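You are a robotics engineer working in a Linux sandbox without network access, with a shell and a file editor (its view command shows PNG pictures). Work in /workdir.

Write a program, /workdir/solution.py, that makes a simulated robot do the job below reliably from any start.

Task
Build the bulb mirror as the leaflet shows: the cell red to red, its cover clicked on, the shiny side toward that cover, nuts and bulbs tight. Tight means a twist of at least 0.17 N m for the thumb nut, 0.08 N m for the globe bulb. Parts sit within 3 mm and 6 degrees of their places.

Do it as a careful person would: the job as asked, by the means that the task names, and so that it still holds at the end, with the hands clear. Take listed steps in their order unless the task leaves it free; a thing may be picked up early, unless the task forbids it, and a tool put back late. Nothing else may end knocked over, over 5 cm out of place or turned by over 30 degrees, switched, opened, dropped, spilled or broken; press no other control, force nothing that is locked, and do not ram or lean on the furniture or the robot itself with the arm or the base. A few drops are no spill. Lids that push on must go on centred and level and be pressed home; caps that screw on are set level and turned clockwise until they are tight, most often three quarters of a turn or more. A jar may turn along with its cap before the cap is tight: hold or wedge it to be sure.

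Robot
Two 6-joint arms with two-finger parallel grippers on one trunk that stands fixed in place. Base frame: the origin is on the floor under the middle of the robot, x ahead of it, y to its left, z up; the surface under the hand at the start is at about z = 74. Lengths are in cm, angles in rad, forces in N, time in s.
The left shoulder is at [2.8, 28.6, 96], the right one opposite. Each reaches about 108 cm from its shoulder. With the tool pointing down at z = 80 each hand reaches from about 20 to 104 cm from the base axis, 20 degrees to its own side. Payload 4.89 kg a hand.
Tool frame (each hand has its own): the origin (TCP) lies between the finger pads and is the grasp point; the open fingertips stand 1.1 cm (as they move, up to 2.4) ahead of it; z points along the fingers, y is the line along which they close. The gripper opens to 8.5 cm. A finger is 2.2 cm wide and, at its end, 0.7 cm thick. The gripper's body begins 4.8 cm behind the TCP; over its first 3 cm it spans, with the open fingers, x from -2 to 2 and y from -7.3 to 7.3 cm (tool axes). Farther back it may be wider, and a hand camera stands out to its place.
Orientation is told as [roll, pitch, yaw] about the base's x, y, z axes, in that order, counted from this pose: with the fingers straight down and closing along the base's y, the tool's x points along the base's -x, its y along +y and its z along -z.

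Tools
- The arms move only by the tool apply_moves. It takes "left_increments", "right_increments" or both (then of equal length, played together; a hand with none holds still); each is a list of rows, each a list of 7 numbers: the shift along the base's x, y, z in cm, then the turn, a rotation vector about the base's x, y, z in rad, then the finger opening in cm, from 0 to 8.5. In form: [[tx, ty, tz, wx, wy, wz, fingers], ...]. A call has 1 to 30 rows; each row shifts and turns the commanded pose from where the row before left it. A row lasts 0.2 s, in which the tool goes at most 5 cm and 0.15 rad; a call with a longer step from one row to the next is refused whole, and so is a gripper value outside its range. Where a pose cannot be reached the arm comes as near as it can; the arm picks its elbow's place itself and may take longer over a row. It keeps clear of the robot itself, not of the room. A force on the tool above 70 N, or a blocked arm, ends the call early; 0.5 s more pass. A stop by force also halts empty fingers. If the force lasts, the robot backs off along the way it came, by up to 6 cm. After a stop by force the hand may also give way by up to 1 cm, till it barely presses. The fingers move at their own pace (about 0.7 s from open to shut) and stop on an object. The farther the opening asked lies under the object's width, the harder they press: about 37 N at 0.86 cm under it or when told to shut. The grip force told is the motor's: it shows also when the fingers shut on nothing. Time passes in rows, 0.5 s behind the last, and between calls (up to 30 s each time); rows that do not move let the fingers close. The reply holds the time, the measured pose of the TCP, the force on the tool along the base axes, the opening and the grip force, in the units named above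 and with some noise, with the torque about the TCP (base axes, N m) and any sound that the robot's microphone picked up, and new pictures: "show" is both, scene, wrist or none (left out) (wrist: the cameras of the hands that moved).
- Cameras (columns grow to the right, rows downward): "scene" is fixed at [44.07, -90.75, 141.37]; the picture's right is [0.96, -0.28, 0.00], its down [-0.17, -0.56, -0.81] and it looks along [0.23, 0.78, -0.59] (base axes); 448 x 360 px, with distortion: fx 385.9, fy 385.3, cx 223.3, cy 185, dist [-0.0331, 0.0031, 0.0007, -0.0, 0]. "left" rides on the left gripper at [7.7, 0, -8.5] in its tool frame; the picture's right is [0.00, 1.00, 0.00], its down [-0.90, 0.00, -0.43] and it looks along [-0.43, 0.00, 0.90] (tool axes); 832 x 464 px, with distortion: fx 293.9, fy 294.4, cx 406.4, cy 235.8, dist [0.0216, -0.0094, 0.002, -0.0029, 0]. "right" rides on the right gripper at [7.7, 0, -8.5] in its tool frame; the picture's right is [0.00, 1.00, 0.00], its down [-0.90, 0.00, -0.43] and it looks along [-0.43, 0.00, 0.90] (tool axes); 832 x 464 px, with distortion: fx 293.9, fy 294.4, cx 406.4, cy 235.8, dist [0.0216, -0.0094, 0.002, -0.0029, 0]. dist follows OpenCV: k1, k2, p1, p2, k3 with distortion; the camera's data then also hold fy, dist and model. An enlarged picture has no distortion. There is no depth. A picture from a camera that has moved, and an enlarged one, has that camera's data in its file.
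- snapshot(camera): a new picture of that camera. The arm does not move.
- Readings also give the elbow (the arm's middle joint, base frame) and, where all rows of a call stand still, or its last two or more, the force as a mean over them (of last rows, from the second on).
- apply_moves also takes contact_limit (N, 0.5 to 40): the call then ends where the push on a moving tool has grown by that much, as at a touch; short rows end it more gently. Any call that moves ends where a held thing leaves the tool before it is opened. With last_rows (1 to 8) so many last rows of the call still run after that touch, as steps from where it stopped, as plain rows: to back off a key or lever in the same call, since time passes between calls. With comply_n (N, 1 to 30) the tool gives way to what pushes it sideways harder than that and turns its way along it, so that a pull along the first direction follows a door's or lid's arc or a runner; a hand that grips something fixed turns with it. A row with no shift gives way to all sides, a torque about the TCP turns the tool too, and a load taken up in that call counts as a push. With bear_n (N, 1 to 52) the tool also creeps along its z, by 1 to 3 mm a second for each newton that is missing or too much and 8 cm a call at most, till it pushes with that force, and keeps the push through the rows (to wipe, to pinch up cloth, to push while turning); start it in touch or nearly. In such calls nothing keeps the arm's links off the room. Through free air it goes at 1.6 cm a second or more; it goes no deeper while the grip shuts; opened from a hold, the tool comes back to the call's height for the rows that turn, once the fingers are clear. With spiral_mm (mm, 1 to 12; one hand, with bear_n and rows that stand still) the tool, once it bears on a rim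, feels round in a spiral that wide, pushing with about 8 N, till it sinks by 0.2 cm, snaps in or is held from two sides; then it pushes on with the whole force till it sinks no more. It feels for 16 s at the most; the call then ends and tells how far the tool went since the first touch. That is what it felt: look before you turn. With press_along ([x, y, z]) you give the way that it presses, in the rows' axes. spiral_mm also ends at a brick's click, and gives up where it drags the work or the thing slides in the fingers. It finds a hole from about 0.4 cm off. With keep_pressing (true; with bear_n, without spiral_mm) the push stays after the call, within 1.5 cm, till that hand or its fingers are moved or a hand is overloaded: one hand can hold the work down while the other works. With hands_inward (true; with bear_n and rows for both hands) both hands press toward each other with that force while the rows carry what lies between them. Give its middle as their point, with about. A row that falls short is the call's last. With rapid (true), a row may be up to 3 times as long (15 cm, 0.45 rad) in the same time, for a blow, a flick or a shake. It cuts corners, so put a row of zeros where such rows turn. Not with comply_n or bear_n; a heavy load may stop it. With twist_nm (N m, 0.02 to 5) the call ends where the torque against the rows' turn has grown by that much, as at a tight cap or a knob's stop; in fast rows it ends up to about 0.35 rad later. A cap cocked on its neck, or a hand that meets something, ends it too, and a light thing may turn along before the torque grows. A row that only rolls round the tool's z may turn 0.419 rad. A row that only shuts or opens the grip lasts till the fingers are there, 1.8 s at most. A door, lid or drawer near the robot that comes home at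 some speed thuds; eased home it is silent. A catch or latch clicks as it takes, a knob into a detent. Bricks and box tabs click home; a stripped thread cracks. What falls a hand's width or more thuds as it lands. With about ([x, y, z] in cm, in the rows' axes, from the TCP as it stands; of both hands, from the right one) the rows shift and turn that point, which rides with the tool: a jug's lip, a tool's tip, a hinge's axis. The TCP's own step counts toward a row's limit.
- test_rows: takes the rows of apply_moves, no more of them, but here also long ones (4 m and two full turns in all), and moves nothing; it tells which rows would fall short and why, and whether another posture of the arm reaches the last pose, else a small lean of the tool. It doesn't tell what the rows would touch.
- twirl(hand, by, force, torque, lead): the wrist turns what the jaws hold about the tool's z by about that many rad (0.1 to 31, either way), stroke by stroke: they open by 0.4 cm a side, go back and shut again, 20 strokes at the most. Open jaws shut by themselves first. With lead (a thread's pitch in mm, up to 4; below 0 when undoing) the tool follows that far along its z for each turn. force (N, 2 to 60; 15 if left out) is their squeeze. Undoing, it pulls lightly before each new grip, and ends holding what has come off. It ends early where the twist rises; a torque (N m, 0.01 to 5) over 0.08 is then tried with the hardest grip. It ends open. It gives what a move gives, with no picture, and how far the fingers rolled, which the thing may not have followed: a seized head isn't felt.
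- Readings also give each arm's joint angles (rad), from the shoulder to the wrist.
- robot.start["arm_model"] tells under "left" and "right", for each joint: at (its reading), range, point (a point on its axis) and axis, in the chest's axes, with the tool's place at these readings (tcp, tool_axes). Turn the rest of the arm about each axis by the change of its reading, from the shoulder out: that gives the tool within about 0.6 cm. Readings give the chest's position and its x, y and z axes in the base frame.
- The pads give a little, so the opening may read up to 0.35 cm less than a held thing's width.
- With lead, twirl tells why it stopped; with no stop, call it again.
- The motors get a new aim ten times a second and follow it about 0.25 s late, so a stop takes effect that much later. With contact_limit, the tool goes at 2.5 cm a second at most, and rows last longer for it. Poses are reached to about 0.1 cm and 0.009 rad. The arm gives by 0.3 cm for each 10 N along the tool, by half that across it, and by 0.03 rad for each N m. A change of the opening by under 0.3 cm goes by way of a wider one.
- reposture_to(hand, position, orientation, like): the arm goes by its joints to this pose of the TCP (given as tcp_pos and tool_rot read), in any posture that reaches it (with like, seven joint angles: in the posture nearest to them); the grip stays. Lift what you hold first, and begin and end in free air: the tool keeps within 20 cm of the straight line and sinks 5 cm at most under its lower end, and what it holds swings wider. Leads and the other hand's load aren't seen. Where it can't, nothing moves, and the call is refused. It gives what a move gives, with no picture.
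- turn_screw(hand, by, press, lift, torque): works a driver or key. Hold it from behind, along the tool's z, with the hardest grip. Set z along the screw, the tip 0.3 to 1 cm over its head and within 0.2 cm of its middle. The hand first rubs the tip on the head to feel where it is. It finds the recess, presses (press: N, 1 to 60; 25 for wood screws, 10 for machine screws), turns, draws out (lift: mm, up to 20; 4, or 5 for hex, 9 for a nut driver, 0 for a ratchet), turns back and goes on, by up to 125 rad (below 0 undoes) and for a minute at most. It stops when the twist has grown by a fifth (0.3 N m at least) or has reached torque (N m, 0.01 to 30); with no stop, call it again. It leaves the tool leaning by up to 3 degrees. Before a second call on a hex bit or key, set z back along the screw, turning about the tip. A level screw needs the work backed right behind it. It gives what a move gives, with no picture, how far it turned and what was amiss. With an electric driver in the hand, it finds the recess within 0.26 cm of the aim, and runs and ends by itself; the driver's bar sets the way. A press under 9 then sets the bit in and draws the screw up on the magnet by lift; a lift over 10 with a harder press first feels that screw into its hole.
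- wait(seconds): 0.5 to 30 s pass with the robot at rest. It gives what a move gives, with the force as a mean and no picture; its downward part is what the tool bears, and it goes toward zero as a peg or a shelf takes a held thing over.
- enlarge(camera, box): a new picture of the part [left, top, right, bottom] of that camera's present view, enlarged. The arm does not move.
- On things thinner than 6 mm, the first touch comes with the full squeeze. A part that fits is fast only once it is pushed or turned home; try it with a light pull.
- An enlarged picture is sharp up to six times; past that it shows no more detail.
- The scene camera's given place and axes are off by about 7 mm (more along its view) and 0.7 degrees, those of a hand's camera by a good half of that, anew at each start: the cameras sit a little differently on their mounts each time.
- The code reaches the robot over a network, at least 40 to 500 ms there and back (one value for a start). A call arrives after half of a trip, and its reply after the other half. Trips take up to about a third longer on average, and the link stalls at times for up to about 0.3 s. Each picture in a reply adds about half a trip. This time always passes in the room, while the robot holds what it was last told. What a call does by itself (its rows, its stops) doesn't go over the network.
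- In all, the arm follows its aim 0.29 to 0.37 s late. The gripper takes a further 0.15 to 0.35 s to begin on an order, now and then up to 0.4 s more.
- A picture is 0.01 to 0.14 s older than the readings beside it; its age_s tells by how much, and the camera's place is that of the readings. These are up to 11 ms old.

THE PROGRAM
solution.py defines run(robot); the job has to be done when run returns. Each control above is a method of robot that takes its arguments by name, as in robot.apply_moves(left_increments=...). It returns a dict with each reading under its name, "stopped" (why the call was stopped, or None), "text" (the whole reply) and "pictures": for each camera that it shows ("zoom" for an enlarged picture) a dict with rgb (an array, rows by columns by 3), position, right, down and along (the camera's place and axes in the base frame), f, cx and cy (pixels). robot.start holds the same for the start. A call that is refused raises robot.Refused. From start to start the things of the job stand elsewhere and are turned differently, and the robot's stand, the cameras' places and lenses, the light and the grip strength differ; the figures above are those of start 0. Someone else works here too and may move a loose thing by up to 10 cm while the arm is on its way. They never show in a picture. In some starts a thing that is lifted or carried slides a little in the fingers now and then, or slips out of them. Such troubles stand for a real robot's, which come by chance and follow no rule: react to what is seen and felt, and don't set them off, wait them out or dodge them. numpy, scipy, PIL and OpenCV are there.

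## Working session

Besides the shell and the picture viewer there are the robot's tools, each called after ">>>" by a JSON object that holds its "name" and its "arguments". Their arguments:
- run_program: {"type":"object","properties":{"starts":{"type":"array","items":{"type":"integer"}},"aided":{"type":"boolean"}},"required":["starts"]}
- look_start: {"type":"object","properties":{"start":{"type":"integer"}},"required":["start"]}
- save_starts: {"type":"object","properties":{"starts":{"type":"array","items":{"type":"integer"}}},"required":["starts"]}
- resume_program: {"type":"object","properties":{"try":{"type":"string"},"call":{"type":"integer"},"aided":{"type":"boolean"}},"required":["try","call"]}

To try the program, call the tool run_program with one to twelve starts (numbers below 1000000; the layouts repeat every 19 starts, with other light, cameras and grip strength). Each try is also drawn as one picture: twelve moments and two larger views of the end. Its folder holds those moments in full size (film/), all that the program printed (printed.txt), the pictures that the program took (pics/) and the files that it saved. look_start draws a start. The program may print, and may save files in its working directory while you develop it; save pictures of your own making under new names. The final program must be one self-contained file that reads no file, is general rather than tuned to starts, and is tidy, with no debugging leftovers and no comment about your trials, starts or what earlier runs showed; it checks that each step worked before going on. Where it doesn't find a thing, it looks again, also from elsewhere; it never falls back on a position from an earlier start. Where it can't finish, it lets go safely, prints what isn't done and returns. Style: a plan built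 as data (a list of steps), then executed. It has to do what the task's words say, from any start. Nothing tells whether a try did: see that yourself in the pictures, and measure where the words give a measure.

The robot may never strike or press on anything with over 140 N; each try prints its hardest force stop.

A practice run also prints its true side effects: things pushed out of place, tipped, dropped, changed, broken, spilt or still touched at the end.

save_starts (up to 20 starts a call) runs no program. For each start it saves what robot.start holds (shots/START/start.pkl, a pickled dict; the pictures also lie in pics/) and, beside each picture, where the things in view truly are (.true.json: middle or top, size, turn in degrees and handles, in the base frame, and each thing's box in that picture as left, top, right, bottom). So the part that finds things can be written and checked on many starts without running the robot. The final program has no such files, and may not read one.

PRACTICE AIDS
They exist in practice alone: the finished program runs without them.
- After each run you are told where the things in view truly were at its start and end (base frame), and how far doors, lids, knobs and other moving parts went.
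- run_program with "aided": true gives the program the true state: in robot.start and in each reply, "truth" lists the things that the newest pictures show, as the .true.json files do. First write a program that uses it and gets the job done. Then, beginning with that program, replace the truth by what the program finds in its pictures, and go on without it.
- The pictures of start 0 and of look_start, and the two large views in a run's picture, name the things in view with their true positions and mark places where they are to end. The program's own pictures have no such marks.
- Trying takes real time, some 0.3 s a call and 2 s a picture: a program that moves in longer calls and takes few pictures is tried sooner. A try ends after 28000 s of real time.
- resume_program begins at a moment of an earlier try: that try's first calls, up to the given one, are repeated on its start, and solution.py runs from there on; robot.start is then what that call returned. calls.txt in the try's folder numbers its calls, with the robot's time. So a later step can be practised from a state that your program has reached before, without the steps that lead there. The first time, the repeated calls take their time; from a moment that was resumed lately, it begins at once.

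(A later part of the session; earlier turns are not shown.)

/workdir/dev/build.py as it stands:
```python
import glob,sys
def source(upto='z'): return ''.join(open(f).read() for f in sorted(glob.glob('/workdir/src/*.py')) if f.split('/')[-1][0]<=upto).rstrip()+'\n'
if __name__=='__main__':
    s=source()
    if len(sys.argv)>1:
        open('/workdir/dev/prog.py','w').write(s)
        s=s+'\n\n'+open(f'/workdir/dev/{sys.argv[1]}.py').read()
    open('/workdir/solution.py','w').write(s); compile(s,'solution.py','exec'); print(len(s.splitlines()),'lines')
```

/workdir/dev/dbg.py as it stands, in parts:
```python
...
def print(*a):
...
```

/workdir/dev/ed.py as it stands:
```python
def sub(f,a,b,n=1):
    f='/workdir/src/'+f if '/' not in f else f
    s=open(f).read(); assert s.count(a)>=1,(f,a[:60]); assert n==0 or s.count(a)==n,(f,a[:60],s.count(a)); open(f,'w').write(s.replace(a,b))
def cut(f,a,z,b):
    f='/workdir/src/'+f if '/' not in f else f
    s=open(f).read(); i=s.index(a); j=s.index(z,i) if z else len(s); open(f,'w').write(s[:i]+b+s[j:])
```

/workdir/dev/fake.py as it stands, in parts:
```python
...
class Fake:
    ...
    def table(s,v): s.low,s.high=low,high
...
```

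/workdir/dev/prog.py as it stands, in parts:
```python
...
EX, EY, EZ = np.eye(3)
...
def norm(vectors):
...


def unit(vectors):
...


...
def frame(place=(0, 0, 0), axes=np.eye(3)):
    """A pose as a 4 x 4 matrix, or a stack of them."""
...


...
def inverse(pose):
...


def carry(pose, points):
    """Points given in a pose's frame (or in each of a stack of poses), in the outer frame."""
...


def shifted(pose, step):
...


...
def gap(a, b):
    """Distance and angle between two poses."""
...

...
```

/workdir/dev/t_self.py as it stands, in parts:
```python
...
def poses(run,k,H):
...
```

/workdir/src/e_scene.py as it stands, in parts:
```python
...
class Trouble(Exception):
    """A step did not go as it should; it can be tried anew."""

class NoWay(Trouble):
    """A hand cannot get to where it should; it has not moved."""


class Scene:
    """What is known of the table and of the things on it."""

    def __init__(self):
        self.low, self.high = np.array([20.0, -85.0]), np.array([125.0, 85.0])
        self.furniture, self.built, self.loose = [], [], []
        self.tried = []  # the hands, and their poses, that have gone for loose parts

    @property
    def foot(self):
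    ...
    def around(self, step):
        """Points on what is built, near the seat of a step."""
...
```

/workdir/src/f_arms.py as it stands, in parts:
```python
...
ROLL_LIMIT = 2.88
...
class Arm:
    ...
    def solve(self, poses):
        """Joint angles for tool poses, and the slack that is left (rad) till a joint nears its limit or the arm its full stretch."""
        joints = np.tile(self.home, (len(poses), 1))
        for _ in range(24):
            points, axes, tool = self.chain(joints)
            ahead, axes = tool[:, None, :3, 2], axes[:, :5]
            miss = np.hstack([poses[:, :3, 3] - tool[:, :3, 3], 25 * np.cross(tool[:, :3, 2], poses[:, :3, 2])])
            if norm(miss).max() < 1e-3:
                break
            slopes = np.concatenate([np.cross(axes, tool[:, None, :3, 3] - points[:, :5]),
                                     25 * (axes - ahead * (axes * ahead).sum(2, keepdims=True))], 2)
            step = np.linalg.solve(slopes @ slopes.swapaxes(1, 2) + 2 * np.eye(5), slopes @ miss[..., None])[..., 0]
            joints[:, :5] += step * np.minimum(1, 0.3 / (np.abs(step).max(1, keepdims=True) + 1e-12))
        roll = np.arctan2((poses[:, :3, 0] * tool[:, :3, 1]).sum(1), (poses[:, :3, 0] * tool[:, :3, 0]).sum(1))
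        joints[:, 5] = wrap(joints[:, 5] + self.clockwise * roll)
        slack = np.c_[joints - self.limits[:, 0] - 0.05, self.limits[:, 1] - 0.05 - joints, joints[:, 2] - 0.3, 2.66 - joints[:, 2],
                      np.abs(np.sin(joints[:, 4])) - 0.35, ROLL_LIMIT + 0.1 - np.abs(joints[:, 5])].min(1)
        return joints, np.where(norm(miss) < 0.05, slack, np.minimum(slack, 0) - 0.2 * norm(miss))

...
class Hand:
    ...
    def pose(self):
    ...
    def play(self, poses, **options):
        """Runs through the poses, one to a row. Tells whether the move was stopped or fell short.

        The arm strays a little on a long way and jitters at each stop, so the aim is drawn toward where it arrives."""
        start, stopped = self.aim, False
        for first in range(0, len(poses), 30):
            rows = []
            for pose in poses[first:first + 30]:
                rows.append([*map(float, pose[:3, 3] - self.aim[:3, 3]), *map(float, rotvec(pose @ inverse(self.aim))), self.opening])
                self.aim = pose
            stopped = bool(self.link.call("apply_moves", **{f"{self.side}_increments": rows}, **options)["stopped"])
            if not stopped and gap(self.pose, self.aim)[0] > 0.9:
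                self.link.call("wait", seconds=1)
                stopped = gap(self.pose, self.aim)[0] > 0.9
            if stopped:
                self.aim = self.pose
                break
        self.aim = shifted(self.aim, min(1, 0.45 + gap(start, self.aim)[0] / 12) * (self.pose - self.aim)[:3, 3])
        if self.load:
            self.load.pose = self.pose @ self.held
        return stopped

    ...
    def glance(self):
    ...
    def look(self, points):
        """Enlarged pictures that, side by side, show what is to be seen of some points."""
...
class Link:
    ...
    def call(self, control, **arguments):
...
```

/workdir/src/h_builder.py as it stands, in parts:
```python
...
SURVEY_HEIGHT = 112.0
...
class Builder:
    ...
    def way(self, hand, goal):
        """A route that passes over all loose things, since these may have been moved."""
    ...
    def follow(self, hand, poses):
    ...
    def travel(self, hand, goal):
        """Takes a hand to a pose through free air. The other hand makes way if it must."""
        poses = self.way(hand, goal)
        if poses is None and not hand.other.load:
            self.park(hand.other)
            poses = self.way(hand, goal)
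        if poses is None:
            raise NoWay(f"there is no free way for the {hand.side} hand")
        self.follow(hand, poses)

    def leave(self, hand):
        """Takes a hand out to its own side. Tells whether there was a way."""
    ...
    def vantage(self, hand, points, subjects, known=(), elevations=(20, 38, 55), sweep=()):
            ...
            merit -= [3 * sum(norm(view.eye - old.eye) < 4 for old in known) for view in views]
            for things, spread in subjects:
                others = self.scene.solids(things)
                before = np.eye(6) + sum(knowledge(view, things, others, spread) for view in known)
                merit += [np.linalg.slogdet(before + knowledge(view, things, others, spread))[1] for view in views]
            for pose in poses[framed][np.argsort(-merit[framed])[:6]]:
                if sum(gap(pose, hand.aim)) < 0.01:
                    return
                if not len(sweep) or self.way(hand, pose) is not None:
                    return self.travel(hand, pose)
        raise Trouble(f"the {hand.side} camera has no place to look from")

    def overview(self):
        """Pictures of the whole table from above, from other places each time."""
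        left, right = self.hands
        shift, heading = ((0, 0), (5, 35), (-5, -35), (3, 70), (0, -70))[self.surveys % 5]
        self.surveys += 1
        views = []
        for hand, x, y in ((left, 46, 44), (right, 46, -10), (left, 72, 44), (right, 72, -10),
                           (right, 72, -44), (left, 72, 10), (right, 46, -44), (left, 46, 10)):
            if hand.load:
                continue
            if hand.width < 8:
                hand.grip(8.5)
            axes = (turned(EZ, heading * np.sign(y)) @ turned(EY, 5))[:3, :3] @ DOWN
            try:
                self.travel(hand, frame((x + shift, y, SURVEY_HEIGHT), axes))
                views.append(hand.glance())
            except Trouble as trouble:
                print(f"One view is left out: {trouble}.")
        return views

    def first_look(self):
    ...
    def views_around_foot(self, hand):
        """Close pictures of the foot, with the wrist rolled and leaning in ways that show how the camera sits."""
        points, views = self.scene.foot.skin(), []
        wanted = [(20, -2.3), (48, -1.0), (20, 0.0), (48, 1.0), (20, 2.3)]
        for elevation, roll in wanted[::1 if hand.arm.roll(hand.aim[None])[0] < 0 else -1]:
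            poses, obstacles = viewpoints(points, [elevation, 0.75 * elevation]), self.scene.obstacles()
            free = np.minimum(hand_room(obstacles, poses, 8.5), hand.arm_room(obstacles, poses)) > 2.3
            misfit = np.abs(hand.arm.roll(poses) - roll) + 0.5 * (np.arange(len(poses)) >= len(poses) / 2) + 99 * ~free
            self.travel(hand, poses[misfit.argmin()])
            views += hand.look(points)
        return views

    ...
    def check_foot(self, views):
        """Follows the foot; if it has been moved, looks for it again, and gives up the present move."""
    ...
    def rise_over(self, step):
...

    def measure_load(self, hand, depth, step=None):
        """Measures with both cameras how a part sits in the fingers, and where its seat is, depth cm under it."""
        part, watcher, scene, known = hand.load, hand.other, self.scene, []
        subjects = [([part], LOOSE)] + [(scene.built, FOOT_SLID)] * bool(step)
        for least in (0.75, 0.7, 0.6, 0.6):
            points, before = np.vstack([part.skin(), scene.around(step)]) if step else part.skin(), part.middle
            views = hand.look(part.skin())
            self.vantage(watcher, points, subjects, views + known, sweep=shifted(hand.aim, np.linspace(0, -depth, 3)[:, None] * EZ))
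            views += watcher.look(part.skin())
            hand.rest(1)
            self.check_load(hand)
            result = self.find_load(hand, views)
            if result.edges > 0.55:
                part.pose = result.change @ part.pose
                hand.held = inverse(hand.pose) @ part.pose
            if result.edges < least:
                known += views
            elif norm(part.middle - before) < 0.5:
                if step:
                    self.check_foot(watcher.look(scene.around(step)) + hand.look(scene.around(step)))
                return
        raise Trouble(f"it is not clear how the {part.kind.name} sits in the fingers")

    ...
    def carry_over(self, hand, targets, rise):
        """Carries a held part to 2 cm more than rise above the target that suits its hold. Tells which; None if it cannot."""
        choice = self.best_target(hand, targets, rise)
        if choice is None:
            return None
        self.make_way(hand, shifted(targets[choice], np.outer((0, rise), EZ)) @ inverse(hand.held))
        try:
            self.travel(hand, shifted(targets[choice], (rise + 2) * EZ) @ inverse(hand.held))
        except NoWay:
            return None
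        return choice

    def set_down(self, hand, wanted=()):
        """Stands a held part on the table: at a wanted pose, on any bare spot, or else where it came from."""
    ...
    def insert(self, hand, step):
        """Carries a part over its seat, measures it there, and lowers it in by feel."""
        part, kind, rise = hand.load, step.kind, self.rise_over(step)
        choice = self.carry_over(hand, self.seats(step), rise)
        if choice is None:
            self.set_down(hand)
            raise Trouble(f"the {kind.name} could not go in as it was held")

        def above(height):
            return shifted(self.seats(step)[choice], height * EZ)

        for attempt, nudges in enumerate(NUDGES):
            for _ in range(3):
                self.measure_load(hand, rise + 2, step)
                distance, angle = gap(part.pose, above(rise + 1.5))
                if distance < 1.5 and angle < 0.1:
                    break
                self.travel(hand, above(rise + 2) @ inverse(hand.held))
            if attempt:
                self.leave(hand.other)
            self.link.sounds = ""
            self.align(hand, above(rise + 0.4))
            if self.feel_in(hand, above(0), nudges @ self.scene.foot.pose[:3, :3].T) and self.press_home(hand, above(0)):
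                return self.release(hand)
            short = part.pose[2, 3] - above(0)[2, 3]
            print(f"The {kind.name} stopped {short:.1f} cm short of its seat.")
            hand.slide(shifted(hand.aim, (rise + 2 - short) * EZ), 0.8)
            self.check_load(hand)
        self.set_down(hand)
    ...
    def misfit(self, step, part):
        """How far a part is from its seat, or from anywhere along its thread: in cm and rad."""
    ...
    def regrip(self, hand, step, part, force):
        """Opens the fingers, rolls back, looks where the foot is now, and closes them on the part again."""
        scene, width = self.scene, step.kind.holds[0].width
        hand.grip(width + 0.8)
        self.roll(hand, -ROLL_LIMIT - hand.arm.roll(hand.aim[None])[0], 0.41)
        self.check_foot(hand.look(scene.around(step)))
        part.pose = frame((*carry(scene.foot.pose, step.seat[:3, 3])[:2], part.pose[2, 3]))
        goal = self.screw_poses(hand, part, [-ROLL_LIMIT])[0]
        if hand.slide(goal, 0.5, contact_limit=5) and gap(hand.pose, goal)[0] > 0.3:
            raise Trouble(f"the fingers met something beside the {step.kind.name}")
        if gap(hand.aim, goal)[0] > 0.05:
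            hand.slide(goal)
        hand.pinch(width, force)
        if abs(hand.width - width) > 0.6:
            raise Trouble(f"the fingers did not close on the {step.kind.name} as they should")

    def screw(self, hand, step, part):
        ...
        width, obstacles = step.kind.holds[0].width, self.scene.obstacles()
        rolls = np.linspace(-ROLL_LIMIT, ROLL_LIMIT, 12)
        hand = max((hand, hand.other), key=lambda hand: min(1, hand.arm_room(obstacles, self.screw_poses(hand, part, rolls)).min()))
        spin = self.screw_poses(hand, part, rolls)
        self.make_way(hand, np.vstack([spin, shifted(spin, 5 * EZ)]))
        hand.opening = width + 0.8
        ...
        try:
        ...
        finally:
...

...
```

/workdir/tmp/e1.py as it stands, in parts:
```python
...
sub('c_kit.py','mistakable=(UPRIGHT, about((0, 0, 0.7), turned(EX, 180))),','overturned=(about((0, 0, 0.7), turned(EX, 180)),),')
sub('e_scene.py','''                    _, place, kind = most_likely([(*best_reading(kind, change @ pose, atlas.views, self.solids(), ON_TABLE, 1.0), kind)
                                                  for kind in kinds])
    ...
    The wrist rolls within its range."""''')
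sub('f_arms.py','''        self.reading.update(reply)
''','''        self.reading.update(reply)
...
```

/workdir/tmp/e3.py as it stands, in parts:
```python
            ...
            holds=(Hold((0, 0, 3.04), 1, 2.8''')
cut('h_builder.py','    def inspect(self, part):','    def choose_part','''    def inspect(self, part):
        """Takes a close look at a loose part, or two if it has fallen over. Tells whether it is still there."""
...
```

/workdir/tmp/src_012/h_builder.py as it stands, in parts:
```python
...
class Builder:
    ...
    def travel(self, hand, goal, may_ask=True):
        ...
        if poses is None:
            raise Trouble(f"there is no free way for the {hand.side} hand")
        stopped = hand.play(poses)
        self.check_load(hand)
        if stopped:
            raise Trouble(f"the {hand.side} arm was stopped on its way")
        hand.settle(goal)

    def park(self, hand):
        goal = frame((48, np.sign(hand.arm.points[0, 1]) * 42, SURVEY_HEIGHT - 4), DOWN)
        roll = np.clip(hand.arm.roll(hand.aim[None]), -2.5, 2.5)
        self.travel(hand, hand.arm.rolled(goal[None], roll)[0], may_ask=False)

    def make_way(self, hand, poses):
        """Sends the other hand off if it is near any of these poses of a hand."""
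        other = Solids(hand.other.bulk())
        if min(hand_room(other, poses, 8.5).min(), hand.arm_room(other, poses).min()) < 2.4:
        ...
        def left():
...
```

```bash
cd /workdir/dev; export OMP_NUM_THREADS=1 OPENBLAS_NUM_THREADS=1; python - <<'E'
from ed import *
sub('f_arms.py','''        """Joint angles for tool poses, and the slack that is left (rad) till a joint nears its limit or the arm its full stretch."""''',
'''        """Joint angles for tool poses, and the slack that is left.

        It is used up where a joint nears its limit, the arm its full stretch, or the hand its own shoulder."""''')
sub('f_arms.py','''                      np.abs(np.sin(joints[:, 4])) - 0.35, ROLL_LIMIT + 0.1 - np.abs(joints[:, 5])].min(1)
''','''                      np.abs(np.sin(joints[:, 4])) - 0.35, ROLL_LIMIT + 0.1 - np.abs(joints[:, 5]),
                      norm(carry(tool, -7 * EZ) - points[:, 1]) / 20 - 1].min(1)
''')
sub('f_arms.py','''            if not stopped and gap(self.pose, self.aim)[0] > 0.9:
                self.link.call("wait", seconds=1)
                stopped = gap(self.pose, self.aim)[0] > 0.9
''','''            stray = 0.9 + 0.012 * gap(start, self.aim)[0]
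            if not stopped and gap(self.pose, self.aim)[0] > stray:
                self.link.call("wait", seconds=1)
                stopped = gap(self.pose, self.aim)[0] > stray
''')
cut('e_scene.py','class NoWay','class Scene','')
sub('h_builder.py','''            raise NoWay(f"there is no free way for the {hand.side} hand")
        self.follow(hand, poses)
''','''            raise Trouble(f"there is no free way for the {hand.side} hand")
        self.follow(hand, poses)

    def reaches(self, hand, goal):
        """Tries to travel to a pose for which there are others to choose from. Tells whether the hand got there."""
        load = hand.load
        try:
            self.travel(hand, goal)
        except Trouble as trouble:
            if hand.load is not load:
                raise
            print(f"A pose is left out: {trouble}.")
            return False
        return True
''')
sub('h_builder.py','''                if not len(sweep) or self.way(hand, pose) is not None:
                    return self.travel(hand, pose)
''','''                if (not len(sweep) or self.way(hand, pose) is not None) and self.reaches(hand, pose):
                    return
''')
sub('h_builder.py','''            try:
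                self.travel(hand, frame((x + shift, y, SURVEY_HEIGHT), axes))
                views.append(hand.glance())
            except Trouble as trouble:
                print(f"One view is left out: {trouble}.")
''','''            if self.reaches(hand, frame((x + shift, y, SURVEY_HEIGHT), axes)):
                views.append(hand.glance())
''')
sub('h_builder.py','''            self.travel(hand, poses[misfit.argmin()])
            views += hand.look(points)
''','''            if not any(self.reaches(hand, pose) for pose in poses[np.argsort(misfit)[:3]]):
                raise Trouble(f"the {hand.side} camera cannot get round the foot")
            views += hand.look(points)
''')
sub('h_builder.py','''        try:
            self.travel(hand, shifted(targets[choice], (rise + 2) * EZ) @ inverse(hand.held))
        except NoWay:
            return None
        return choice
''','''        goal = shifted(targets[choice], (rise + 2) * EZ) @ inverse(hand.held)
        return choice if any(self.reaches(hand, goal) for _ in range(2)) else None
''')
sub('h_builder.py','''    def measure_load(self, hand, depth, step=None):
        """Measures with both cameras how a part sits in the fingers, and where its seat is, depth cm under it."""
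        part, watcher, scene, known = hand.load, hand.other, self.scene, []
''','''    def measure_load(self, hand, depth, step=None, known=()):
        """Measures with both cameras how a part sits in the fingers, and where its seat is, depth cm under it.

        It looks from another side than the known views, and returns the views that it used."""
        part, watcher, scene, known = hand.load, hand.other, self.scene, list(known)
''')
sub('h_builder.py','''                    self.check_foot(watcher.look(scene.around(step)) + hand.look(scene.around(step)))
                return
''','''                    self.check_foot(watcher.look(scene.around(step)) + hand.look(scene.around(step)))
                return views
''')
sub('h_builder.py','''        part, kind, rise = hand.load, step.kind, self.rise_over(step)
        choice''','''        part, kind, rise, known = hand.load, step.kind, self.rise_over(step), []
        choice''')
sub('h_builder.py','''                self.measure_load(hand, rise + 2, step)
''','''                views = self.measure_load(hand, rise + 2, step, known)
''')
sub('h_builder.py','''            if attempt:
                self.leave(hand.other)
''','''            known += views
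            if attempt:
                self.leave(hand.other)
''')
sub('h_builder.py','''        """Opens the fingers, rolls back, looks where the foot is now, and closes them on the part again."""''',
'''        """Opens the fingers, rolls back, looks where the foot is now, and closes them on the part again.

        It follows the foot only past what one picture may be off by, lest the strokes walk it across the table."""''')
sub('h_builder.py','''        part.pose = frame((*carry(scene.foot.pose, step.seat[:3, 3])[:2], part.pose[2, 3]))
        goal =''','''        astray = (scene.foot.pose @ step.seat - part.pose)[:3, 3] * [1, 1, 0]
        part.pose = shifted(part.pose, unit(astray) * max(0, norm(astray) - 0.2))
        goal =''')
sub('h_builder.py','''        rolls = np.linspace(-ROLL_LIMIT, ROLL_LIMIT, 12)
''','''        rolls = np.linspace(-ROLL_LIMIT, ROLL_LIMIT, 12)
        part.pose = frame((*carry(self.scene.foot.pose, step.seat[:3, 3])[:2], part.pose[2, 3]))
''')
E
grep -n NoWay ../src/*.py *.py | grep -v prog.py | cut -c1-120; python t_56.py | head -4; cat fake.py | head -90
```

```text
[ 30.94 -47.79  96.25] [ 0.45  0.38 -0.81] [[-1.53 -0.88  2.53  1.23  1.09 -2.33]] [-0.33]
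[ 36.84 -52.75  96.25] [ 0.29  0.51 -0.81] [[-1.19 -0.35  2.34  1.57  1.09 -2.34]] [0.29]
[ 30.89 -47.81  96.36] [ 0.45  0.38 -0.81] [[-1.53 -0.88  2.53  1.23  1.09 -2.34]] [-0.33]
[ 36.8  -52.76  96.36] [ 0.29  0.51 -0.81] [[-1.19 -0.36  2.34  1.56  1.09 -2.34]] [0.29]
"logic test: kinematic robot, perfect vision"
from t_post import *
import cur,traceback
def scene_of(s):
    f=f'/workdir/tmp/full{s}.pkl'; K={k.name:k for k in vars(cur).values() if isinstance(k,Kind)}
    if not os.path.exists(f'/workdir/runs/009_start{s}'):
        NAMES['mirror panel']=PANEL; T=[]
        for u in truth(s):
            k=NAMES[u['name']]; c=np.array(u['centre']); R=turned(EZ,u['yaw'])
            if k is LEAFLET: t=Thing(k,frame(c)@R@frame([0,-9.65,-13.3])@turned(EX,-30))
            else:
                t=Thing(k,R@k.rests[0] if k is CELL else R); sk=t.skin(); t.pose=shifted(t.pose,c-(sk.min(0)+sk.max(0))/2)
            T.append(t)
        x=min(t.skin()[:,0].min() for t in T)-3; return np.array([x,-70.]),np.array([x+82,70.]),T
    if not os.path.exists(f):
        V,S,A=prep(s)
        for anyhow in (False,True):
          for kind,n in((COVER,1),(PANEL,1),(POST,2),(BAR,1),(CELL,1),(BULB,3),(NUT,2)):
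            n-=sum(p.kind is kind for p in S.loose)
            if n: S.find_parts(kind,A,n,anyhow)
        pickle.dump((S.low,S.high,[(t.kind.name,t.pose) for t in S.things]),open(f,'wb'))
    low,high,T=pickle.load(open(f,'rb')); return low,high,[Thing(K[n],p) for n,p in T]
class Fake:
    class Refused(Exception): pass
    def __init__(s,n):
        s.start=pickle.load(open(f'/workdir/shots/{n}/start.pkl','rb')); s.r=dict(s.start); s.t=0; s.calls=s.pics=0; s.turned={}
    def bind(s,b): s.b=b; s.pose={h.side:h.pose for h in b.hands}
    def out(s,**k):
        for h,p in s.pose.items():
            s.r[h+'_tcp_pos']=p[:3,3].round(2); s.r[h+'_tool_rot']=Rotation.from_matrix(p[:3,:3]@DOWN).as_euler('xyz').round(3)
        s.calls+=1; return {**s.r,'stopped':None,**k}
    def snapshot(s,camera):
        h=[h for h in s.b.hands if h.side==camera][0]; c=s.pose[camera]@h.mount; s.pics+=1; s.t+=.5
        p=dict(s.start['pictures'][camera],position=c[:3,3],right=c[:3,0],down=c[:3,1],along=c[:3,2]); return s.out(pictures={camera:p,'zoom':p})
    def enlarge(s,camera,box):
        assert 0<=box[0]<box[2]<=832 and 0<=box[1]<box[3]<=464,box
        return s.snapshot(camera)
    def wait(s,seconds): s.t+=seconds; return s.out()
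    def apply_moves(s,contact_limit=None,twist_nm=None,**k):
        (name,rows),=[(a,b) for a,b in k.items() if a.endswith('ments')]; side=name.split('_')[0]; h=[h for h in s.b.hands if h.side==side][0]; rows=np.array(rows); assert 1<=len(rows)<=30
        P=[]; p=s.pose[side]; stop=None; sc=s.b.scene; s.t+=.9
        for r in rows:
            lim=.419 if norm(np.cross(r[3:6],p[:3,2]))<.01 else .15
            if norm(r[:3])>5 or norm(r[3:6])>lim or not 0<=r[6]<=8.5: print('REFUSED',r); raise s.Refused(str(r))
            p=frame(p[:3,3]+r[:3],rot(r[3:6])@p[:3,:3]); s.t+=.2
            if h.load and contact_limit and r[2]<0:
                t=Thing(h.load.kind,p@h.held); floor=t.skin()[:,2].min()-TABLE
                for st in PLAN:
                    seat=s.b.seats(st)[0]
                    if st.kind is t.kind and norm(Thing(t.kind,seat).middle[:2]-t.middle[:2])<1: floor=t.middle[2]-Thing(t.kind,seat).middle[2]
                if floor<0: p=shifted(p,-floor*EZ); stop='contact'; s.b.link.sounds='x'
            if twist_nm:
                key=len(sc.built); s.turned[key]=s.turned.get(key,0)-r[5]; th=PLAN[key-1].kind.thread
                if s.turned[key]>th.start/th.pitch*6.283: stop='twist'
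            P.append(p)
            if stop: break
        s.pose[side]=p; P=np.array(P); j,ok=h.arm.solve(P)
        if ok.min()<-.05 or np.abs(j[:,5]).max()>3.05 or np.abs(np.diff(j,axis=0)).max(initial=0)>.6: print('  !! reach',side,ok.mean(),np.abs(j[:,5]).max())
        near=[t for t in sc.things if t.kind.holds and min(norm(carry(t.pose@a,o.point)-carry(p,[0,0,1.6])) for o in t.kind.holds for a in t.kind.alike[:2])<1.5]
        room=min(hand_room(s.b.scene.obstacles(near+[h.load])+Solids(h.other.bulk()),P,rows[-1,6] if not h.load else h.hold.width).min(),1) if len(P)>1 and norm(rows[:,:6]).max()>0 else 1
        if room<-.05: print('  !! room',side,round(room,2),p[:3,3],[f.name for f in traceback.extract_stack()][-7:-3])
        w=rows[-1,6]; f=0
        for t in near+[h.load]*bool(h.load):
            o=max(t.kind.holds,key=lambda o:abs((p@h.held if t is h.load else t.pose)[:3,o.across]@p[:3,1]))
            if w<o.width: w,f=o.width-.03,min(37,37*(o.width-rows[-1,6]))
        s.r[side+'_grip_width']=w; s.r[side+'_finger_force']=f; s.r[side+'_moment']=[0,0,.3*(len(rows)==1 and f>0)]
        return s.out(stopped=stop)
def test(n):
    low,high,T=scene_of(n); robot=Fake(n); print('=====',n,len(T))
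    cur.fit=lambda *a,**k:Fit(np.eye(4),100,100,1); cur.edge_tally=lambda *a:(100,100); cur.calibrate=lambda *a:None; Camera.balance=lambda *a:None
    def table(s,v): s.low,s.high=low,high
    def furn(s,a): s.furniture=s.furniture or [t for t in T if t.kind in(LEAFLET,BULB_TRAY,FRAME_TRAY)]
    def foot(s,a): s.built=s.built or [t for t in T if t.kind is FOOT]; return True
    def parts(b,a): b.scene.loose=[t for t in T if t.kind.holds and t not in b.scene.built]
    Scene.find_table,Scene.find_furniture,Scene.find_foot,Builder.find_parts=table,furn,foot,parts; Scene.chart=lambda s,v:None
    def init(b,r): INIT(b,r); r.bind(b)
    def plan(sc,hands,part,*a):
        t0=time.time(); g=PG(sc,hands,part,*a)
        print(f'  grasp {part.kind.name}',g and f'{g.hand.side} cost {g.cost:.2f} hold{part.kind.holds.index(g.hold)} open {g.opening:.1f} lean {lean(part.pose@g.tool):.2f}/{lean(g.target@g.tool):.2f}',f'{time.time()-t0:.1f}s t={robot.t:.0f} calls {robot.calls} pics {robot.pics} cpu {time.time()-T0:.0f}'); return g
    Builder.__init__=init; cur.plan_grasp=plan; T0=time.time(); cur.print=lambda m:m.startswith('Done') or print(m)
    try: run(robot)
    except Exception: traceback.print_exc()
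    print(f'end t={robot.t:.0f} calls {robot.calls} pics {robot.pics} cpu {time.time()-T0:.0f}')
INIT,PG=Builder.__init__,plan_grasp
if __name__=='__main__':
    if sys.argv[1]=='prep':
        for n in map(int,sys.argv[2:]):
            T=scene_of(n)[2]; tr=truth(n); NAMES['mirror panel']=PANEL; o=''
            for t in T[4:]:
                sk=t.skin(); c=(sk.min(0)+sk.max(0))/2; d=min([norm(u['centre']-c) for u in tr if NAMES[u['name']] is t.kind]+[99])
```

```bash
cd /workdir/dev; export OMP_NUM_THREADS=1 OPENBLAS_NUM_THREADS=1; (python fake.py 18 > ../tmp/f1.txt 2>&1 & python fake.py 5 > ../tmp/f2.txt 2>&1; wait); grep -v "regrip\|  grasp" ../tmp/f1.txt ../tmp/f2.txt | cut -c1-200; python -m pyflakes ../tmp/cur.py 2>&1 | head; awk 'length>130' ../tmp/cur.py | wc -l;  awk 'length>140' ../tmp/cur.py | wc -l
```

```text
../tmp/f1.txt:===== 18 15
../tmp/f1.txt:end t=1145 calls 603 pics 177 cpu 51
../tmp/f2.txt:===== 5 15
../tmp/f2.txt:end t=1151 calls 606 pics 180 cpu 49
python3.13: No module named pyflakes
9
1
```

```bash
cd /workdir; cp -r src tmp/src_v22; python dev/build.py dbg
```

```text
2333 lines
```

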